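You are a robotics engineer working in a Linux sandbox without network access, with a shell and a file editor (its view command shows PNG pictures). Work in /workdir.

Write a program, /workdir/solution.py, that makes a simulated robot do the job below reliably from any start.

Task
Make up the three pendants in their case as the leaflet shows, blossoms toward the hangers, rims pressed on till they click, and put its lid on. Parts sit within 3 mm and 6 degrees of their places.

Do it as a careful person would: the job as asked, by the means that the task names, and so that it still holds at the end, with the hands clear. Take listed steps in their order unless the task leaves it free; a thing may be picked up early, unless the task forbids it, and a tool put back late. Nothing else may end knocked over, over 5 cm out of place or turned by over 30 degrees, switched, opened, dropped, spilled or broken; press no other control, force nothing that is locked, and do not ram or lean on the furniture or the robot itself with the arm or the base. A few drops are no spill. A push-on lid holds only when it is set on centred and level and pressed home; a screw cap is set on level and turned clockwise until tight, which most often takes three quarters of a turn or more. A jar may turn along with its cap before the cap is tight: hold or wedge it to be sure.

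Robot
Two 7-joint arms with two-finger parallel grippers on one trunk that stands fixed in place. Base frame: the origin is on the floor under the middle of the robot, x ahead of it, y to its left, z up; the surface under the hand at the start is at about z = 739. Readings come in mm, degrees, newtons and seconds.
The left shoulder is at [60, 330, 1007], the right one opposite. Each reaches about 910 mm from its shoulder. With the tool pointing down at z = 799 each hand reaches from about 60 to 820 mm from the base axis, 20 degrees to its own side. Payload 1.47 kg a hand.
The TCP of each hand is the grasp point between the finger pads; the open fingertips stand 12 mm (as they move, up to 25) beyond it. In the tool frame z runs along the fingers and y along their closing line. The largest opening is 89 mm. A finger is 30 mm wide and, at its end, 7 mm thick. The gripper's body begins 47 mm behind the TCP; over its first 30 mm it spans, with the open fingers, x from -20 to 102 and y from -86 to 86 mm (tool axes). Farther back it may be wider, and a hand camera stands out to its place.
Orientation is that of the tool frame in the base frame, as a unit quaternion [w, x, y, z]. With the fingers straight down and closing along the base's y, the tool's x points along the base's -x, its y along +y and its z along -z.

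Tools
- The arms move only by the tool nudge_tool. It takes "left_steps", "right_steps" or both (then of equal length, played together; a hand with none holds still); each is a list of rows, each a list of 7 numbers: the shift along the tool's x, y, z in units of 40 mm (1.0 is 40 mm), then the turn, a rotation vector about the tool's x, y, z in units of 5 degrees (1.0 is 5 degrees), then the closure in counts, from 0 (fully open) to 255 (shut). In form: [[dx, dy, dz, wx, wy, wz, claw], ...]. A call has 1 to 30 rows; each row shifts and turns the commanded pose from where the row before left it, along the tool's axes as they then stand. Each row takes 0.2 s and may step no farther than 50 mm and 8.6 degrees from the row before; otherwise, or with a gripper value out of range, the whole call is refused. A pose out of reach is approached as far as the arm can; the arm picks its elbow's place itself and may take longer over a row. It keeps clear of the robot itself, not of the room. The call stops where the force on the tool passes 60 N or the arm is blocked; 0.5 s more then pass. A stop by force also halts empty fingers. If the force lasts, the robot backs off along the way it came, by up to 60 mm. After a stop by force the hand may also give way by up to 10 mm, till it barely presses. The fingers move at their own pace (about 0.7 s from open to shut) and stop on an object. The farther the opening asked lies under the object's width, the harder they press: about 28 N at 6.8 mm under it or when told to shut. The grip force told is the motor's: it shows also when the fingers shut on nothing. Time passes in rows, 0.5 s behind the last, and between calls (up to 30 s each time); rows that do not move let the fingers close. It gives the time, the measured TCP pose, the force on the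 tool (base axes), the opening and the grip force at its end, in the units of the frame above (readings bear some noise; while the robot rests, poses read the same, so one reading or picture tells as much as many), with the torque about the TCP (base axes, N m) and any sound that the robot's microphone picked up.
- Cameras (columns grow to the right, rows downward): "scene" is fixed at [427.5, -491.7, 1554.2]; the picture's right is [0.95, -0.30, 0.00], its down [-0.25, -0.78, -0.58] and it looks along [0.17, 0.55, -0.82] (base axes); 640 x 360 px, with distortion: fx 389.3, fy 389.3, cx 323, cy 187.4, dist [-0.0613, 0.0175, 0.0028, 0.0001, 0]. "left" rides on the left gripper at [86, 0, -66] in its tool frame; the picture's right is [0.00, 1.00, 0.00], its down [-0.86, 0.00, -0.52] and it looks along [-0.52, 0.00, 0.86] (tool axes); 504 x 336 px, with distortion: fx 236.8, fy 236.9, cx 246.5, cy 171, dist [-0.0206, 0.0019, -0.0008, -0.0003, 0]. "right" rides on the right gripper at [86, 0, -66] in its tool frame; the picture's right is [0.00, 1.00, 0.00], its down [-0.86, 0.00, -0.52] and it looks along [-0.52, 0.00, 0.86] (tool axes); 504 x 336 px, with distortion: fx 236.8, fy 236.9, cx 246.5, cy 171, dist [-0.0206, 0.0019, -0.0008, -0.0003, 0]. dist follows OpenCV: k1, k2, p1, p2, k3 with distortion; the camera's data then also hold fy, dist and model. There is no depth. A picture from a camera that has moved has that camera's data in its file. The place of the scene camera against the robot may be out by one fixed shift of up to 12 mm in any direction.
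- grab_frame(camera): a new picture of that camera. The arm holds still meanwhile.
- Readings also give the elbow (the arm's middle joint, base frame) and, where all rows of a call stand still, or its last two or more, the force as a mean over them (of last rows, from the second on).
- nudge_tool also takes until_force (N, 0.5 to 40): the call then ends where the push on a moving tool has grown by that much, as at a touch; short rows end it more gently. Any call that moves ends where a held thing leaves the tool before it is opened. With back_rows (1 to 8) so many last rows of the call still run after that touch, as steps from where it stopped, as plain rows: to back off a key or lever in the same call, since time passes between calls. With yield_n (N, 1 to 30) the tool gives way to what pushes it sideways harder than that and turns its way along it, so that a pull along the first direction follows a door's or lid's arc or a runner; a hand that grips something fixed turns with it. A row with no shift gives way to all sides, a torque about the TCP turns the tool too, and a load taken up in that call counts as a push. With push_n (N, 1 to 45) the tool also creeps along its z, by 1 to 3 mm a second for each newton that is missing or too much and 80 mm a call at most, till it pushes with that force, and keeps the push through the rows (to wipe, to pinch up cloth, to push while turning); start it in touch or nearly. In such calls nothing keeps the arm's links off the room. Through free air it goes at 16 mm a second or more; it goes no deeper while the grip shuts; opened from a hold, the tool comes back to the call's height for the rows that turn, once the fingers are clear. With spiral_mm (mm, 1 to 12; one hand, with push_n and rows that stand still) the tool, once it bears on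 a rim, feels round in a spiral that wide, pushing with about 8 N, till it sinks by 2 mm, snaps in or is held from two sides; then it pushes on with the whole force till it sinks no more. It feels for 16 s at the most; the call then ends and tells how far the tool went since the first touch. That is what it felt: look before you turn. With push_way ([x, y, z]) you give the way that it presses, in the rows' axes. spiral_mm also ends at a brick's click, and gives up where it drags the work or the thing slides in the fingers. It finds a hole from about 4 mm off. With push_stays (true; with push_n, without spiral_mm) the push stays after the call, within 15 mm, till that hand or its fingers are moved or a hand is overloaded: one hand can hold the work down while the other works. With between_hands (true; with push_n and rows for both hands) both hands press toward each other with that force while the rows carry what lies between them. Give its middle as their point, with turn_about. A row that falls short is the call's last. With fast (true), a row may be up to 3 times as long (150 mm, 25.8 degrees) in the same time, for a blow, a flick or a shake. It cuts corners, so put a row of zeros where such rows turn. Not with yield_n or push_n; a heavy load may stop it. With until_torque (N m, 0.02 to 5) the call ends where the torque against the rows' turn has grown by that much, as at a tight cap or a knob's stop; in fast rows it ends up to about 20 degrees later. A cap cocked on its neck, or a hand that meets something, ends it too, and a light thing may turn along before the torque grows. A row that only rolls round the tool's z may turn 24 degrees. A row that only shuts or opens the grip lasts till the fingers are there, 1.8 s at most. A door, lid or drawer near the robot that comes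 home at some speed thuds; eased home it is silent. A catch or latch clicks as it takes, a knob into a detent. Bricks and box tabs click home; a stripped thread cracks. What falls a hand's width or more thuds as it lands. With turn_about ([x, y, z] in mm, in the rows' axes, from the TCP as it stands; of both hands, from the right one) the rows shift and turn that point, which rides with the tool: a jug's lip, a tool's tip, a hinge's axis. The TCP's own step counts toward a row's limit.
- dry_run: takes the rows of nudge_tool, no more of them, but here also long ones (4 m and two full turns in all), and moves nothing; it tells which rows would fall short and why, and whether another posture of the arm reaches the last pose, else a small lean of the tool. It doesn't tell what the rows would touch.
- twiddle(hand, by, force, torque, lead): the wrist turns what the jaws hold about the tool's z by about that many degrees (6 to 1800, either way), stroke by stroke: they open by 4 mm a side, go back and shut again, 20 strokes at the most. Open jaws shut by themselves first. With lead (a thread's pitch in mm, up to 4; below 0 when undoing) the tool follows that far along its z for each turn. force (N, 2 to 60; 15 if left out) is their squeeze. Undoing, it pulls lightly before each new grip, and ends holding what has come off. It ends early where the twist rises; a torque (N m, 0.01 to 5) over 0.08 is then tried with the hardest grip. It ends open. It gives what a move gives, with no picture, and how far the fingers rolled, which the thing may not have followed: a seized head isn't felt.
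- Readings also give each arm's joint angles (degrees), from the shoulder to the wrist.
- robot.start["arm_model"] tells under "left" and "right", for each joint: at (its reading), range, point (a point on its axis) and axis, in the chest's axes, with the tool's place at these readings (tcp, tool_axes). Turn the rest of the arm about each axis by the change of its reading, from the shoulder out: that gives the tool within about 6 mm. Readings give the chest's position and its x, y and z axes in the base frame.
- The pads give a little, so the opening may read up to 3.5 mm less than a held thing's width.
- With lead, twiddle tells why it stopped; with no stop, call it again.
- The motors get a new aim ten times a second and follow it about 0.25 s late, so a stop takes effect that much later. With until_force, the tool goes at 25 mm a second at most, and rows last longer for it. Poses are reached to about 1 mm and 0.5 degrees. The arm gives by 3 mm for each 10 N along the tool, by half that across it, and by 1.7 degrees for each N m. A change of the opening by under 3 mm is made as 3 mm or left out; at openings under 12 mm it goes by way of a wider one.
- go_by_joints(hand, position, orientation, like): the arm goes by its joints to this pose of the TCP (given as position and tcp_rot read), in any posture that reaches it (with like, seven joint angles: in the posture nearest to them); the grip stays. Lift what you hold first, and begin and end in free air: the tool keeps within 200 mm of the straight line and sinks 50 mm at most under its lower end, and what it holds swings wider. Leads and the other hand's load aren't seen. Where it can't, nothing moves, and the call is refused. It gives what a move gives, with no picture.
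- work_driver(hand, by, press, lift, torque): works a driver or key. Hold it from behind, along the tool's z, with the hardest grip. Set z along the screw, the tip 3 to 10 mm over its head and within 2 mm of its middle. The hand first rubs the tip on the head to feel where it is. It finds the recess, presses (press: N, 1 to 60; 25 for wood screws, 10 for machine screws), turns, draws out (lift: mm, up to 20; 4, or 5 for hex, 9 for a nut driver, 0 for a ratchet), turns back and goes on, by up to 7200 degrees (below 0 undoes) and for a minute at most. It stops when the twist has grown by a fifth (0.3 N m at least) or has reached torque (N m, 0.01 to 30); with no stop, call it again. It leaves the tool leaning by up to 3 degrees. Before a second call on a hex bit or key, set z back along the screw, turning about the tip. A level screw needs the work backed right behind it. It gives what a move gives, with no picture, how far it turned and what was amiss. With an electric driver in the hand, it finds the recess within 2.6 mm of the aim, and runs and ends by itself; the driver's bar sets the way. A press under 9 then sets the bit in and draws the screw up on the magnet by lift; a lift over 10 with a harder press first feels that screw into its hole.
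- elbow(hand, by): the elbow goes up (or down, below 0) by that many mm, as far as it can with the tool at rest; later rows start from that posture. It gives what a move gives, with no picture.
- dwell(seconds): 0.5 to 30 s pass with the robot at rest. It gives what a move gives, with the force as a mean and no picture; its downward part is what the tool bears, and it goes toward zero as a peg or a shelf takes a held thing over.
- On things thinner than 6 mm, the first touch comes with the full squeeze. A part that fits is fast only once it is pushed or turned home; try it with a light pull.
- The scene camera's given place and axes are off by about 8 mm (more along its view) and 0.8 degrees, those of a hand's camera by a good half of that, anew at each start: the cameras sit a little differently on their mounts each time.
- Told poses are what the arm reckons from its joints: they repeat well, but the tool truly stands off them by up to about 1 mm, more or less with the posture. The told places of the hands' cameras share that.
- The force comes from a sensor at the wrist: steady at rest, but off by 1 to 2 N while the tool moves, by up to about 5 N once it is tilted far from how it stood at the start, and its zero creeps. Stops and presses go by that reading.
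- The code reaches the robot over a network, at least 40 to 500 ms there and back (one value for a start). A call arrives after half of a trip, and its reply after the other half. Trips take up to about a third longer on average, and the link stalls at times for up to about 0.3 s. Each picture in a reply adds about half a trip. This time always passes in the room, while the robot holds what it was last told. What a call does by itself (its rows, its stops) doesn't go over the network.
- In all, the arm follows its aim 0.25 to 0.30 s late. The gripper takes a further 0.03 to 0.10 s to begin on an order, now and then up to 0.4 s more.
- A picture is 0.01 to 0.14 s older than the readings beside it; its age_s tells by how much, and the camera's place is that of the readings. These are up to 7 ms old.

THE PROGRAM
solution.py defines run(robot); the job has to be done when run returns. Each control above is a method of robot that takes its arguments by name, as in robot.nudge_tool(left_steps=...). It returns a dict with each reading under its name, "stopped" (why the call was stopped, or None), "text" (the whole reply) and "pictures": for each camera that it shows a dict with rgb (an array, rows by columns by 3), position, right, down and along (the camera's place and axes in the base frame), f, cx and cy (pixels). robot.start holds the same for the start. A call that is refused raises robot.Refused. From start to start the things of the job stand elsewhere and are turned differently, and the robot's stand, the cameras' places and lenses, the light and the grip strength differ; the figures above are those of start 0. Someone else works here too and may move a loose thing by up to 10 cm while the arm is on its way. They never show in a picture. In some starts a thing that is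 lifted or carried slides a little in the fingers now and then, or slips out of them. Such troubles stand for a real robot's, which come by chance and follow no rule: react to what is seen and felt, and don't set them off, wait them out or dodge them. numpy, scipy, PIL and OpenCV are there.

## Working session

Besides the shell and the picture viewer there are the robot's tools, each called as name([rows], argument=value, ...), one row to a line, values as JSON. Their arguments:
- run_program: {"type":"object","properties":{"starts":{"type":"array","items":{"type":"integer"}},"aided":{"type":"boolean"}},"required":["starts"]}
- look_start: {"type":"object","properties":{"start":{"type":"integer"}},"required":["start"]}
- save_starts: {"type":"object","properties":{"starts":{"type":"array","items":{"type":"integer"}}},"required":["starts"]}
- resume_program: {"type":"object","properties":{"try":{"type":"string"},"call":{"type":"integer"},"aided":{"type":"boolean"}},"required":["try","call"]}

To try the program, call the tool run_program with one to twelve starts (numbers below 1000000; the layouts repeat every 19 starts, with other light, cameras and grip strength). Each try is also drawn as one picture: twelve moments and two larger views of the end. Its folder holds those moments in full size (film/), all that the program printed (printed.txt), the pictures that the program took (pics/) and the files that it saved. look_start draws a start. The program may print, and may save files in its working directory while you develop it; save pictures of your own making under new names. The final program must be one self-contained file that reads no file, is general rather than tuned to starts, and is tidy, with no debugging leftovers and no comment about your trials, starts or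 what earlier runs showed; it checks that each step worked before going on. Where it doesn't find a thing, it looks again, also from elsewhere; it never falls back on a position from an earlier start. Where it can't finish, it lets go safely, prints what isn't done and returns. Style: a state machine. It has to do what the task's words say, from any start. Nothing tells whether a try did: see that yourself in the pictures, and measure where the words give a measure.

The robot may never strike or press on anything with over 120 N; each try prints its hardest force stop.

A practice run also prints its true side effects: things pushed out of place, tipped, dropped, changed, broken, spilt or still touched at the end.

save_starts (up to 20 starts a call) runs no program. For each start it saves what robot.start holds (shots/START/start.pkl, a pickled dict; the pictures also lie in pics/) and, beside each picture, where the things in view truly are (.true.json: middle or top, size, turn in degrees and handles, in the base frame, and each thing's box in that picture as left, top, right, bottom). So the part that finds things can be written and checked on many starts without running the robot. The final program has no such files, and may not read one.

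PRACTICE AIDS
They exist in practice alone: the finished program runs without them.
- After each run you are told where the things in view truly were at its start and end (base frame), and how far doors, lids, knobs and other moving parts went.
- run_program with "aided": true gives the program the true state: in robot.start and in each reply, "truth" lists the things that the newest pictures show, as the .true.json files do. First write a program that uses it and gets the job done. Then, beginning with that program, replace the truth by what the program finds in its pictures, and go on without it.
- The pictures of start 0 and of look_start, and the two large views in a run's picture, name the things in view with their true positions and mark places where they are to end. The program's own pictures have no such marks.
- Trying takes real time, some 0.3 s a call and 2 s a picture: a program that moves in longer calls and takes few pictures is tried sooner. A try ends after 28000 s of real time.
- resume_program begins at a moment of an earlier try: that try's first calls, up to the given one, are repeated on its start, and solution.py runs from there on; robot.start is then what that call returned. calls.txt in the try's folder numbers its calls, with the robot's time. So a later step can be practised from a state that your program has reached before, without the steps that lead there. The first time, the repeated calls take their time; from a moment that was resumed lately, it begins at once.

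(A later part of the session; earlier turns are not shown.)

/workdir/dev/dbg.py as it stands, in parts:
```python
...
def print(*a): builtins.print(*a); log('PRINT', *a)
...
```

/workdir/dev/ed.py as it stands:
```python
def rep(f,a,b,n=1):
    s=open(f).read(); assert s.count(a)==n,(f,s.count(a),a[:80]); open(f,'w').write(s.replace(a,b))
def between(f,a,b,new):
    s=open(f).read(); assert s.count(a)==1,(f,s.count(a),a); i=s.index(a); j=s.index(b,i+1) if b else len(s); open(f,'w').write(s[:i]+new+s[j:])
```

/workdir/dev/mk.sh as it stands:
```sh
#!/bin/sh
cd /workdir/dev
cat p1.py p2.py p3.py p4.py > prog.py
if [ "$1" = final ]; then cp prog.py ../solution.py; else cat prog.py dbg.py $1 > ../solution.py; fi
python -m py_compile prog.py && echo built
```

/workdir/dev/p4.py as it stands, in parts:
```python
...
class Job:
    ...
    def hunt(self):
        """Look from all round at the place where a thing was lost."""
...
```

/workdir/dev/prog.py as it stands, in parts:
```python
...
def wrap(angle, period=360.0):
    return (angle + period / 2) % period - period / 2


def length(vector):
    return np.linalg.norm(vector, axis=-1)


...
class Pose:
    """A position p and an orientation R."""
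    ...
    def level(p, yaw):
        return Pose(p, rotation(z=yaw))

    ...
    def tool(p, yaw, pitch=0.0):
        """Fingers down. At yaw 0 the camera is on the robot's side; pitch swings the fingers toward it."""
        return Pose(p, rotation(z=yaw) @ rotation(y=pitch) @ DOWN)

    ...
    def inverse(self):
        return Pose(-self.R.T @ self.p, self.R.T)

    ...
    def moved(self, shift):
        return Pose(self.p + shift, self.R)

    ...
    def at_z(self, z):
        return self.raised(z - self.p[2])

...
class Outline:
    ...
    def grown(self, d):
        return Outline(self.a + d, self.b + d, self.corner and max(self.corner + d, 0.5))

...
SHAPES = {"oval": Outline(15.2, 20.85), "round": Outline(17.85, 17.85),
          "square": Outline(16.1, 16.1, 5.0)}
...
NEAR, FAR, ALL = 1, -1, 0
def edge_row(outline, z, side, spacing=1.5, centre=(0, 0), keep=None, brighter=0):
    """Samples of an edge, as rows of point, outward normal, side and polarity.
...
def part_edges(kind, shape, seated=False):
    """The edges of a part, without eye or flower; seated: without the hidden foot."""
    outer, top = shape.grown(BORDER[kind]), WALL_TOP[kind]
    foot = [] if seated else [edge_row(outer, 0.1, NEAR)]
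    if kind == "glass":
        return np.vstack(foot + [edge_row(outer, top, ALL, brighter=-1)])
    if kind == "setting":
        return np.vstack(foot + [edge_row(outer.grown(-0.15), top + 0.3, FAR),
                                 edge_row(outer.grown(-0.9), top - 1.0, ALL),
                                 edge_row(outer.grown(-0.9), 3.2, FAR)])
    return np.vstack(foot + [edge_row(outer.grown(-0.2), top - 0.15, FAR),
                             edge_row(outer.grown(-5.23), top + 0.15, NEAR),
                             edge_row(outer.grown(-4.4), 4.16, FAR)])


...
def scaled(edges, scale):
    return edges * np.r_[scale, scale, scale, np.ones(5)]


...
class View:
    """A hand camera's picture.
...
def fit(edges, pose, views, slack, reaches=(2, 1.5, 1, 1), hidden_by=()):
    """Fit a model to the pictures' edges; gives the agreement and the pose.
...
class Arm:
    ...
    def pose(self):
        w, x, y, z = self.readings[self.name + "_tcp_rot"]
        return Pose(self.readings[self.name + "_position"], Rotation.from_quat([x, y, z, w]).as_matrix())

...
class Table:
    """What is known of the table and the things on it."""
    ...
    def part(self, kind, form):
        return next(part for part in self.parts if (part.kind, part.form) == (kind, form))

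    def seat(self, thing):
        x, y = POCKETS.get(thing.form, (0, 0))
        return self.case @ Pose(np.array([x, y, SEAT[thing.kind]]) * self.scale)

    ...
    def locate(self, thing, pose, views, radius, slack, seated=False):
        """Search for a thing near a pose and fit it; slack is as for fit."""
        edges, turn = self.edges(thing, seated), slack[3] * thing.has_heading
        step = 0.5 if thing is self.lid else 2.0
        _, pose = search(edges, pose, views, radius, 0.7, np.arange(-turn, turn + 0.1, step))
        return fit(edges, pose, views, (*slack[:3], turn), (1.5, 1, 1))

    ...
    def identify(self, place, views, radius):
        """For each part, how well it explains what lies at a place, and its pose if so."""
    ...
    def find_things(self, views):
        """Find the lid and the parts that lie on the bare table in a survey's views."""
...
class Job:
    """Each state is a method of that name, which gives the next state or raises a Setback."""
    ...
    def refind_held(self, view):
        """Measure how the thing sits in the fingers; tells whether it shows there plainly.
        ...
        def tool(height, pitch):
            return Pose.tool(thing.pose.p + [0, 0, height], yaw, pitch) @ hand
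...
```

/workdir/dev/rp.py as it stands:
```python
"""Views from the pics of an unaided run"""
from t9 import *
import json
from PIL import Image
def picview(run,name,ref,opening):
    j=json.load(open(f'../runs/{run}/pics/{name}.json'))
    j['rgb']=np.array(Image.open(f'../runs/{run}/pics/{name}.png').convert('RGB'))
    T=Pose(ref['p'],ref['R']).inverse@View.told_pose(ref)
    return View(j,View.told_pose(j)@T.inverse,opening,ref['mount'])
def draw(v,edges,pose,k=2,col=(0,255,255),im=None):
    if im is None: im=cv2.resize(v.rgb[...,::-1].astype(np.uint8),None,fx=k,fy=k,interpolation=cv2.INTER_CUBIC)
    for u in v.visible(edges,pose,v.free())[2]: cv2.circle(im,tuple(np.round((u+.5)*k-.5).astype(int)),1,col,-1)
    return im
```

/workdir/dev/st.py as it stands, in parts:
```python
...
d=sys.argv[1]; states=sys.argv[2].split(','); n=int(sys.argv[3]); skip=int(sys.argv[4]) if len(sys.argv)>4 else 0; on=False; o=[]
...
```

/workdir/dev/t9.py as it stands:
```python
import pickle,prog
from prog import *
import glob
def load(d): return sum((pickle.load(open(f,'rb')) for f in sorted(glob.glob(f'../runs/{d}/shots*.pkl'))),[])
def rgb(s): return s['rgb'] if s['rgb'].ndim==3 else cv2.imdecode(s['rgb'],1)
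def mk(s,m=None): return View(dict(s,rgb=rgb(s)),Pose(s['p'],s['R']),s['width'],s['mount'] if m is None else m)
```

```bash
cd /workdir/dev; cp prog.py prog_old.py; cat > t1.py <<'E'
from ed import rep
rep('p1.py','''    foot = [] if seated else [edge_row(outer, 0.1, NEAR)]
''','''    foot = [] if seated else [edge_row(outer, 0.1, NEAR, 3.0 if kind == "glass" else 1.5)]
''')
rep('p1.py','''                             edge_row(outer.grown(-5.23), top + 0.15, NEAR),
''','''                             edge_row(outer.grown(-0.45), top - 0.15, NEAR),
                             edge_row(outer.grown(-5.23), top + 0.15, ALL),
''')
E
python3 t1.py; ./mk.sh; cat > m4.py <<'E'
import sys,importlib,pickle,collections,numpy as np,cv2
M=importlib.import_module(sys.argv[1]); Pose,View,Table,Job,length=M.Pose,M.View,M.Table,M.Job,M.length
def mk(s): return View(dict(s,rgb=cv2.imdecode(s['rgb'],1) if s['rgb'].ndim<3 else s['rgb']),Pose(s['p'],s['R']),s['width'],s['mount'])
D=pickle.load(open('parts.pkl','rb')); acc=collections.defaultdict(list); rng=np.random.default_rng(1); prev=None
for s,p,R,p0 in D:
    form,kind=s['thing'].split(); v=mk(s); P=Pose(p,R); T=Table(s['z']); T.scale=s['scale']; t=T.part(kind,form); k=T.parts.index(t)
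    if s['tag']=='look':
        r=T.identify(P.at_z(T.z).p+[*rng.uniform(-2,2,2),0],[v],4.8); sc,q=r[k]; _,q=T.locate(t,q,[v],0.7,(1,.3,0,6))
        acc[kind,'look'].append((length((q.p-p0)[:2]),sc,sc-max(x[0] for i,x in enumerate(r) if i!=k),abs(M.wrap(q.yaw-P.yaw,t.period or 1e-3))))
    elif s['tag'] in('pick','aim') and kind!='setting':
        j=Job.__new__(Job); j.table,j.thing=T,t; j.held=v.tool.inverse@P.moved([*rng.uniform(-.7,.7,2),rng.choice([0,0,2,4])])
        ok=j.refind_held(v); q=v.tool@j.held; acc[kind,'held'].append((length((q.p-p0)[:2]),ok,-abs(q.p[2]-p0[2]),abs(M.wrap(q.yaw-P.yaw,t.period or 1e-3))))
    elif s['tag']=='check' and kind=='rim':
        if prev and prev[0]==(s['id'][0],s['id'][1]-1):
            T.case=Pose(*s['case']); seat=T.seat(t); sc,q=T.locate(t,seat,[prev[1],v],2.8,(2,2,3,8),True); d=seat.inverse@q
            acc[kind,'check'].append((length(d.p[:2]),sc,-abs(d.p[2]),d.tilt))
        prev=(s['id'],v)
for k in sorted(acc):
    a=np.array(acc[k]); print(*k,len(a),'err',np.median(a[:,0]).round(2),np.sort(a[:,0])[-5:].round(1),'score',np.sort(a[:,1])[:3].round(2),'margin/z',np.sort(a[:,2])[:4].round(2),np.median(a[:,2]).round(2),'yaw',np.median(a[:,3]).round(1),np.sort(a[:,3])[-3:].round(1))
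E
(python3 m4.py prog_old > o1.txt & python3 m4.py prog > o2.txt; wait); cat o1.txt; echo; cat o2.txt
```

```text
built
glass held 250 err 0.71 [1.9 2.  2.  2.1 2.1] score [1. 1. 1.] margin/z [-1.5  -1.49 -1.46 -1.43] -0.34 yaw 0.1 [2.1 2.3 2.4]
glass look 138 err 0.61 [1.4 1.4 1.5 1.6 1.6] score [0.51 0.52 0.53] margin/z [0.16 0.16 0.16 0.16] 0.29 yaw 0.0 [0.2 0.3 0.3]
rim check 100 err 0.85 [1.8 1.8 2.2 2.3 2.9] score [0.28 0.36 0.37] margin/z [-1.55 -1.27 -1.19 -1.04] -0.25 yaw 0.9 [2.7 3.3 4.1]
rim held 235 err 0.6 [1.6 1.7 1.9 1.9 1.9] score [0. 0. 1.] margin/z [-4.09 -4.02 -1.88 -1.88] -0.31 yaw 0.1 [1.3 1.4 2.6]
rim look 126 err 0.55 [1.4 1.5 1.8 2.3 3.1] score [0.36 0.41 0.41] margin/z [0.08 0.13 0.13 0.14] 0.22 yaw 0.1 [2.9 4.  8.9]
setting look 152 err 0.64 [1.8 1.9 1.9 2.3 2.7] score [0.4  0.4  0.41] margin/z [0.09 0.09 0.1  0.11] 0.18 yaw 0.1 [2.1 2.3 2.6]

glass held 250 err 0.72 [1.9 1.9 2.  2.1 2.1] score [1. 1. 1.] margin/z [-1.49 -1.49 -1.47 -1.44] -0.34 yaw 0.1 [2.3 2.3 2.4]
glass look 138 err 0.61 [1.4 1.4 1.5 1.5 1.6] score [0.54 0.57 0.59] margin/z [0.22 0.22 0.23 0.25] 0.35 yaw 0.0 [0.2 0.3 0.3]
rim check 100 err 0.77 [1.8 1.8 1.9 2.3 4.5] score [0.41 0.44 0.45] margin/z [-0.9  -0.83 -0.7  -0.66] -0.27 yaw 1.6 [3.2 3.3 3.3]
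rim held 235 err 0.62 [1.7 1.7 1.8 1.9 2. ] score [1. 1. 1.] margin/z [-1.72 -1.4  -1.2  -1.2 ] -0.31 yaw 0.1 [2.  2.2 2.4]
rim look 126 err 0.57 [1.3 1.3 1.4 1.5 1.7] score [0.39 0.4  0.42] margin/z [0.13 0.15 0.16 0.16] 0.25 yaw 0.1 [2.2 2.6 3.1]
setting look 152 err 0.64 [1.8 1.9 1.9 2.3 2.7] score [0.4  0.4  0.41] margin/z [0.09 0.09 0.1  0.11] 0.18 yaw 0.1 [2.1 2.3 2.6]
```

```bash
cd /workdir/dev; cat > m5.py <<'E'
from rp import *
D=[d for d in pickle.load(open('parts.pkl','rb')) if d[0]['tag']=='check' and d[0]['thing'].endswith('rim')]
P=[]
for a,b in zip(D,D[1:]):
    if a[0]['id']==(b[0]['id'][0],b[0]['id'][1]-1): P.append((b[0],[mk(a[0]),mk(b[0])],Pose(b[1],b[2])))
for do,di in ((-0.45,-5.23),(-0.45,-5.5),(-0.7,-5.23),(-0.7,-5.5),(-0.2,-5.23),(-0.45,-5.0),(-0.2,-5.0)):
    o=[]
    for s,V,p in P:
        outer=SHAPES[s['thing'].split()[0]].grown(4.1); top=8.3
        E=scaled(np.vstack([edge_row(outer.grown(-0.2),top-.15,FAR),edge_row(outer.grown(do),top-.15,NEAR),edge_row(outer.grown(-5.23),top+.15,NEAR),edge_row(outer.grown(di),top+.15,FAR),edge_row(outer.grown(-4.4),4.16,FAR)]),s['scale'])
        sc,q=fit(E,Pose.level(p.p,p.yaw),V,(2,2,3,8),(1.5,1,1)); n=V[0].tool.R.T@q.R[:,2]; o.append((sc,q.tilt,np.degrees(n[0])))
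    o=np.array(o); print(do,di,np.median(o,0).round(2),o.max(0).round(2))
E
python3 m5.py; ls *.py | tr '\n' ' '; head -30 st.py; head -30 ev.py
```

```text
-0.45 -5.23 [ 0.5   1.59 -1.15] [0.58 3.34 3.55]
-0.45 -5.5 [ 0.51  1.37 -1.06] [0.6  3.3  3.64]
-0.7 -5.23 [ 0.51  1.03 -0.61] [0.59 3.9  4.23]
-0.7 -5.5 [ 0.52  0.81 -0.55] [0.6  3.98 4.28]
-0.2 -5.23 [ 0.49  2.17 -1.68] [0.57 3.94 2.94]
-0.45 -5.0 [ 0.49  1.68 -0.91] [0.59 3.55 3.28]
-0.2 -5.0 [ 0.48  2.11 -1.38] [0.58 3.83 2.64]
base.py cm.py cm2.py collect.py cov.py dbg.py e.py e1.py e2.py e3.py e4.py e5.py e6.py e7.py e8.py ed.py er.py ev.py ex1.py f1.py f2.py f3.py f4.py f5.py f6.py f7.py fc.py fc2.py fc3.py final_v1.py fl.py fl2.py fl3.py flip.py hd.py hh.py hh2.py hs.py ht.py inject.py inject2.py ins.py l2.py l3.py l4.py l5.py l6.py l7.py l8.py lg.py li.py m1.py m2.py m3.py m4.py m5.py mos.py ov.py p1.py p2.py p3.py p4.py prog.py prog_old.py rc.py ro.py rp.py rs.py sc.py sh.py st.py t1.py t10.py t2.py t3.py t4.py t5.py t6.py t7.py t8.py t9.py tab.py unused.py v0.py v1.py v2.py v3.py v4.py v5.py v6.py verdict.py yw.py yw2.py yw3.py import sys,re
# calls within given states
d=sys.argv[1]; states=sys.argv[2].split(','); n=int(sys.argv[3]); skip=int(sys.argv[4]) if len(sys.argv)>4 else 0; on=False; o=[]
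for l in open(f'/workdir/runs/{d}/log.txt').read().split('\n'):
    if l.startswith('=='): on=l.split()[1] in states
    if on or l.startswith('PRINT'):
        l=re.sub(r'\{"(left|right) joints allow.*?\](, |\})?','{',l).rstrip('{ ')
        l=re.sub(r'stopped in row (\d+) \(\w+ hand\): the force on the tool changed[^{]*',r'TOUCH\1 ',l)
        l=re.sub(r'stopped in row (\d+) \(\w+ hand\): the held thing left.*',r'SLIP\1 ',l)
        l=re.sub(r" \('T', .*?\)",'',l).replace("{'until_force': ","u").replace("'tilt', ",'t').replace(', ',' ')
        if 'shot' not in l: o.append(l.strip()[:140])
print('\n'.join(o[skip:skip+n]))
import sys,re
# context before each setback
d=sys.argv[1]; n=int(sys.argv[2]); which=[int(a) for a in sys.argv[3:] if a[0]!='-']
L=[l for l in open(f'/workdir/runs/{d}/log.txt').read().split('\n')]
idx=[i for i,l in enumerate(L) if l.startswith('PRINT')]
for k,i in enumerate(idx):
    if which and k not in which: continue
    for l in L[max(0,i-n):i+1]:
        l=re.sub(r'\{"(left|right) joints allow.*?\](, |\})?','{',l).rstrip('{ ')
        l=re.sub(r'stopped in row (\d+) \(\w+ hand\): the force on the tool changed[^{]*',r'TOUCH\1 ',l)
        l=re.sub(r'stopped in row (\d+) \(\w+ hand\): the held thing left.*',r'SLIP\1 ',l)
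        l=re.sub(r" \('T', .*?\)",'',l).replace("{'until_force': ","u").replace("'tilt', ",'t')
        if '-q' not in sys.argv: l=re.sub(r' q \[.*?\]','',l)
        print(l.strip()[:170])
    print()
```

```bash
cd /workdir/dev; cat > t1.py <<'E'
from ed import rep
rep('p1.py','''                             edge_row(outer.grown(-0.45), top - 0.15, NEAR),
                             edge_row(outer.grown(-5.23), top + 0.15, ALL),
''','''                             edge_row(outer.grown(-0.7), top - 0.15, NEAR),
                             edge_row(outer.grown(-5.23), top + 0.15, NEAR),
                             edge_row(outer.grown(-5.5), top + 0.15, FAR),
''')
E
python3 t1.py; ./mk.sh; cat > m6.py <<'E'
import sys,importlib,pickle,collections,numpy as np,cv2,glob,os
M=importlib.import_module(sys.argv[1]); Pose,View,Table,Job,length=M.Pose,M.View,M.Table,M.Job,M.length
def mk(s): return View(dict(s,rgb=cv2.imdecode(s['rgb'],1) if s['rgb'].ndim<3 else s['rgb']),Pose(s['p'],s['R']),s['width'],s['mount'])
def tname(t): return 'glazed case lid' if t.kind == 'lid' else f"{t.form} " + dict(setting='brass setting', glass='picture glass', rim='bronze rim')[t.kind]
def terr(t,pose,truth):
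    q=[x for x in truth if x['name']==tname(t)]
    if not q or pose is None: return 999,0,0
    q=q[0]; d=pose([0,6.2*(t.kind=='setting'),q['size'][2]/2])-q['centre']
    return round(float(length(d[:2])),1),round(float(d[2]),1),q['tilt']
for d in sorted(glob.glob('../runs/*_start*')):
    n=os.path.basename(d)
    if int(n[:3])<14 or not glob.glob(d+'/shots*.pkl'): continue
    S=sum((pickle.load(open(f,'rb')) for f in sorted(glob.glob(d+'/shots*.pkl'))),[])
    if sys.argv[2]=='survey':
        if int(n[:3])<18: continue
        i=next((i for i,s in enumerate(S) if s['tag']=='look'),None)
        if i is None or not S[i]['truth']: continue
        V=[mk(s) for s in S[:i] if s['tag']=='survey'][-12:]; s=S[i]
        T=Table(s['z']); T.scale=s['scale']; T.case=Pose(*s['case']); T.find_things(V)
        print(n,[terr(t,t.pose,s['truth'])[0] for t in T.things],flush=True)
    else:
        H=[i for i,s in enumerate(S) if s['tag']=='hunt']; c=0
        for k in range(0,len(H)-3,4):
            s=S[H[k+3]]
            if H[k+3]-H[k]!=3 or 'setting' in s['thing'] or not s['truth'] or 'poses' not in s: continue
            c+=1
            if c>4: break
            T=Table(s['z']); T.scale=s['scale']; T.case=Pose(*s['case'])
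            for t,p,dn in zip(T.things,s['poses'],s['done']): t.pose=p and Pose(*p); t.done=dn
            t=[t for t in T.things if str(t)==s['thing']][0]
            sc,p,ov=T.hunt(t,Pose(*s['last']),[mk(S[i]) for i in H[k:k+4]],np.random.default_rng(0))
            print(n,H[k],t,'%.2f'%sc,'over'*ov,terr(t,p,s['truth']),round(p.tilt),flush=True)
E
(python3 m6.py prog_old hunt > o1.txt 2>&1 & python3 m6.py prog hunt > o2.txt 2>&1; wait); paste o1.txt <(sed -E 's/.* (rim|glass|lid) //' o2.txt)
```

```text
built
014_start11 92 round glass 0.57  (0.3, 1.0, 0) 1	0.57  (0.3, 1.0, 0) 1
014_start11 97 round glass 0.57  (0.3, 1.2, 0) 1	0.57  (0.3, 1.2, 0) 1
014_start11 102 round glass 0.58  (0.1, 1.2, 0) 1	0.58  (0.1, 1.2, 0) 1
014_start11 107 round glass 0.57  (0.5, 1.3, 0) 1	0.57  (0.5, 1.3, 0) 0
014_start12 87 round glass 0.58  (0.3, 0.3, 0) 4	0.58  (0.3, 0.3, 0) 3
014_start12 94 square glass 0.63  (0.6, 0.6, 0) 1	0.64  (0.6, 0.6, 0) 1
014_start12 101 oval glass 0.77  (0.6, 0.8, 0) 0	0.81  (0.6, 0.8, 0) 0
014_start12 111 oval glass 0.63  (0.3, 1.8, 0) 2	0.63  (0.2, 1.8, 0) 2
014_start16 76 round glass 0.60  (0.3, 1.0, 0) 1	0.60  (0.3, 1.0, 0) 1
014_start16 81 round glass 0.68  (0.6, 0.3, 0) 0	0.69  (0.6, 0.3, 0) 0
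014_start16 92 square glass 0.75  (0.4, 0.5, 0) 0	0.79  (0.4, 0.5, 0) 0
014_start16 98 square glass 0.78  (0.2, 0.2, 0) 0	0.81  (0.2, 0.2, 0) 0
014_start17 86 round glass 0.61  (1.3, 1.1, 0) 0	0.61  (1.3, 1.2, 0) 0
014_start17 91 round glass 0.58  (0.5, 0.0, 0) 1	0.58  (0.5, 0.1, 0) 1
014_start17 96 round glass 0.59  (0.2, 0.2, 0) 1	0.59  (0.2, 0.2, 0) 1
014_start17 101 round glass 0.59  (0.2, 0.2, 0) 0	0.59  (0.2, 0.2, 0) 0
015_start11 92 round glass 0.59  (0.4, 1.3, 0) 1	0.59  (0.4, 1.3, 0) 1
015_start11 99 square glass 0.75  (0.1, 1.1, 0) 0	0.77  (0.1, 1.1, 0) 0
015_start11 106 oval glass 0.54 over (0.2, 0.4, 180) 2	0.54 over (0.2, 0.4, 180) 2
015_start11 111 oval glass 0.63 over (0.3, -0.5, 180) 0	0.63 over (0.3, -0.5, 180) 0
015_start16 91 round glass 0.60  (0.6, 0.1, 17) 15	0.61  (0.6, 0.2, 17) 15
015_start16 96 round glass 0.67  (0.6, 0.7, 0) 0	0.69  (0.7, 0.7, 0) 0
015_start16 108 square glass 0.63 over (0.4, -0.6, 180) 0	0.63 over (0.4, -0.6, 180) 0
015_start16 113 square glass 0.59 over (0.5, -1.1, 180) 0	0.59 over (0.5, -1.1, 180) 0
015_start2 111 round glass 0.65  (0.6, 0.0, 0) 0	0.66  (0.6, 0.0, 0) 0
015_start2 119 square glass 0.59 over (0.3, -1.3, 180) 0	0.59 over (0.3, -1.3, 180) 0
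015_start2 124 square glass 0.52 over (0.4, -1.2, 180) 0	0.52 over (0.4, -1.2, 180) 0
015_start2 129 square glass 0.70  (0.4, -0.2, 0) 0	0.73  (0.4, -0.2, 0) 0
015_start6 86 round glass 0.64  (1.0, 0.2, 0) 0	0.65  (1.0, 0.2, 0) 0
015_start6 98 square glass 0.65  (0.4, 0.8, 0) 2	0.65  (0.4, 0.8, 0) 2
015_start6 105 oval glass 0.61 over (0.4, -0.8, 180) 0	0.61 over (0.4, -0.8, 180) 0
015_start6 110 oval glass 0.63 over (0.3, -1.0, 180) 0	0.63 over (0.3, -1.0, 180) 0
016_start7 45 oval glass 0.66 over (0.3, -0.9, 180) 0	0.66 over (0.3, -0.9, 180) 0
016_start7 51 square rim 0.49 over (1.2, -2.2, 180) 0	0.49 over (1.1, -2.1, 180) 0
016_start7 58 round glass 0.60 over (0.7, -1.0, 180) 0	0.60 over (0.7, -1.0, 180) 0
016_start7 63 oval rim 0.48 over (1.8, -5.5, 168) 0	0.48 over (1.8, -5.5, 168) 0
016_start9 34 round rim 0.50 over (0.9, 0.3, 180) 0	0.50 over (1.0, 0.3, 180) 0
016_start9 40 square glass 0.67 over (0.6, -0.5, 180) 0	0.67 over (0.6, -0.5, 180) 0
016_start9 52 oval rim 0.48 over (0.5, 0.3, 180) 0	0.48 over (0.6, 0.3, 180) 0
016_start9 57 round glass 0.70 over (0.3, -0.2, 180) 0	0.70 over (0.3, -0.2, 180) 0
017_start7 55 oval rim 0.51 over (1.3, 0.9, 0) 0	0.51 over (1.3, 0.9, 0) 0
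017_start7 61 square glass 0.59 over (59.5, -0.8, 0) 0	0.59 over (59.5, -0.8, 0) 0
017_start9 52 oval rim 0.49 over (163.3, 0.4, 0) 0	0.49 over (163.3, 0.1, 0) 0
017_start9 58 square glass 0.65 over (83.3, -0.3, 0) 0	0.65 over (83.3, -0.3, 0) 0
018_start43 58 round glass 0.64  (0.5, 0.4, 0) 0	0.65  (0.5, 0.5, 0) 0
018_start46 75 square glass 0.63  (0.4, 0.4, 23) 23	0.68  (0.4, 0.4, 23) 23
018_start46 80 square glass 0.77  (0.6, -0.1, 0) 0	0.82  (0.6, -0.1, 0) 0
018_start48 67 square glass 0.66 over (0.7, -1.6, 180) 0	0.66 over (0.7, -1.6, 180) 0
018_start48 72 square glass 0.58 over (1.1, -1.8, 180) 0	0.58 over (1.1, -1.8, 180) 0
018_start48 77 square glass 0.73  (1.4, -0.4, 0) 0	0.77  (1.4, -0.5, 0) 0
018_start52 59 oval glass 0.79  (1.1, 0.8, 0) 0	0.83  (1.1, 0.8, 0) 0
018_start52 79 square glass 0.63  (1.3, 0.8, 0) 2	0.63  (1.3, 0.8, 0) 2
023_start60 75 square rim 0.79  (0.6, 0.6, 0) 1	0.81  (0.5, 0.3, 0) 1
023_start60 83 lid 0.66  (0.6, 0.1, 15) 15	0.66  (0.6, 0.1, 15) 15
023_start60 88 lid 0.75  (0.6, 1.1, 0) 0	0.75  (0.6, 1.1, 0) 0
023_start64 69 round glass 0.61  (0.4, 0.0, 0) 1	0.61  (0.4, -0.0, 0) 1
023_start64 74 round glass 0.67  (0.3, 0.6, 0) 0	0.68  (0.3, 0.5, 0) 0
024_start68 64 oval rim 0.82  (1.8, -0.0, 0) 0	0.80  (1.7, 0.2, 0) 0
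024_start73 58 square glass 0.80  (0.7, 0.8, 0) 0	0.83  (0.7, 0.8, 0) 0
027_start75 54 oval glass 0.58  (0.5, 1.6, 0) 1	0.58  (0.6, 1.5, 0) 2
027_start77 60 square glass 0.76  (1.2, -0.1, 0) 0	0.79  (1.2, -0.1, 0) 0
027_start86 118 round rim 0.84  (0.5, 1.1, 0) 0	0.76  (0.8, 1.3, 0) 0
029_start203 70 square glass 0.64  (0.7, 0.9, 0) 1	0.64  (0.7, 0.9, 0) 1
029_start204 81 square rim 0.55  (0.1, 1.0, 0) 0	0.58  (0.2, 1.8, 0) 0
```

```bash
cd /workdir/dev; python3 m6.py prog survey
```

```text
018_start39 [0.4, 0.1, 0.4, 0.5, 0.4, 0.3, 0.9, 1.2, 0.7, 0.5]
018_start43 [1.0, 0.4, 0.5, 0.6, 0.2, 0.2, 0.2, 0.8, 0.2, 0.2]
018_start46 [0.2, 0.5, 0.8, 0.5, 0.7, 77.5, 0.5, 0.5, 0.6, 0.5]
018_start48 [1.6, 0.4, 1.8, 0.7, 0.9, 1.1, 1.1, 1.0, 1.7, 1.2]
018_start52 [0.8, 0.7, 0.4, 0.5, 0.5, 0.2, 0.7, 0.8, 0.3, 0.7]
018_start56 [0.8, 0.2, 0.6, 0.4, 0.1, 0.7, 0.2, 0.8, 0.3, 0.5]
023_start57 [0.2, 0.8, 0.7, 1.1, 0.7, 0.1, 0.6, 0.6, 0.8, 0.5]
023_start59 [0.2, 0.9, 1.6, 0.5, 0.5, 0.7, 0.6, 0.2, 0.8, 0.6]
023_start60 [0.6, 0.5, 1.2, 0.5, 0.4, 0.1, 0.1, 0.4, 0.1, 0.6]
023_start61 [0.4, 0.8, 1.5, 0.5, 0.8, 0.3, 0.8, 0.3, 0.3, 0.3]
023_start63 [0.6, 0.7, 0.7, 0.5, 0.2, 0.4, 0.5, 0.5, 1.5, 0.5]
023_start64 [0.4, 0.9, 0.2, 0.2, 0.6, 0.7, 0.8, 0.7, 1.0, 0.9]
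024_start66 [0.6, 0.9, 1.1, 1.3, 0.9, 1.0, 0.7, 0.6, 1.1, 1.3]
024_start68 [1.9, 1.4, 2.3, 2.0, 1.3, 1.3, 2.3, 1.8, 1.2, 2.4]
024_start69 [0.5, 0.9, 0.6, 1.0, 0.7, 0.7, 0.9, 0.6, 0.4, 0.8]
024_start70 [0.8, 0.8, 1.1, 0.7, 0.8, 1.2, 0.4, 0.4, 0.5, 0.6]
024_start72 [1.2, 1.1, 0.9, 1.1, 0.3, 1.3, 0.8, 1.0, 0.2, 0.8]
024_start73 [1.1, 1.0, 0.5, 0.7, 0.3, 0.3, 0.4, 0.6, 0.7, 0.6]
027_start74 [0.8, 1.2, 0.7, 0.3, 1.1, 0.8, 0.6, 1.6, 0.7, 0.3]
027_start75 [1.0, 0.4, 1.1, 1.2, 0.6, 1.2, 0.2, 0.8, 0.5, 0.5]
027_start77 [1.2, 0.5, 1.0, 0.5, 0.6, 0.5, 0.9, 1.1, 0.2, 1.9]
027_start81 [1.6, 0.5, 1.5, 0.9, 0.6, 0.7, 0.5, 0.6, 0.3, 0.4]
027_start84 [0.8, 0.2, 0.8, 0.6, 0.8, 1.0, 0.7, 0.5, 0.8, 0.5]
027_start86 [0.8, 1.2, 1.1, 1.1, 1.5, 1.3, 1.4, 0.8, 0.8, 1.6]
027_start90 [0.0, 0.6, 1.5, 0.2, 1.1, 0.4, 0.8, 0.4, 0.3, 0.3]
029_start202 [0.7, 0.6, 0.6, 0.4, 0.6, 0.9, 0.7, 0.5, 0.1, 0.4]
029_start203 [0.1, 0.5, 0.5, 1.1, 0.4, 0.3, 0.6, 0.8, 1.3, 1.3]
029_start204 [0.2, 1.4, 0.4, 0.2, 0.9, 0.2, 0.8, 0.9, 0.6, 0.8]
```

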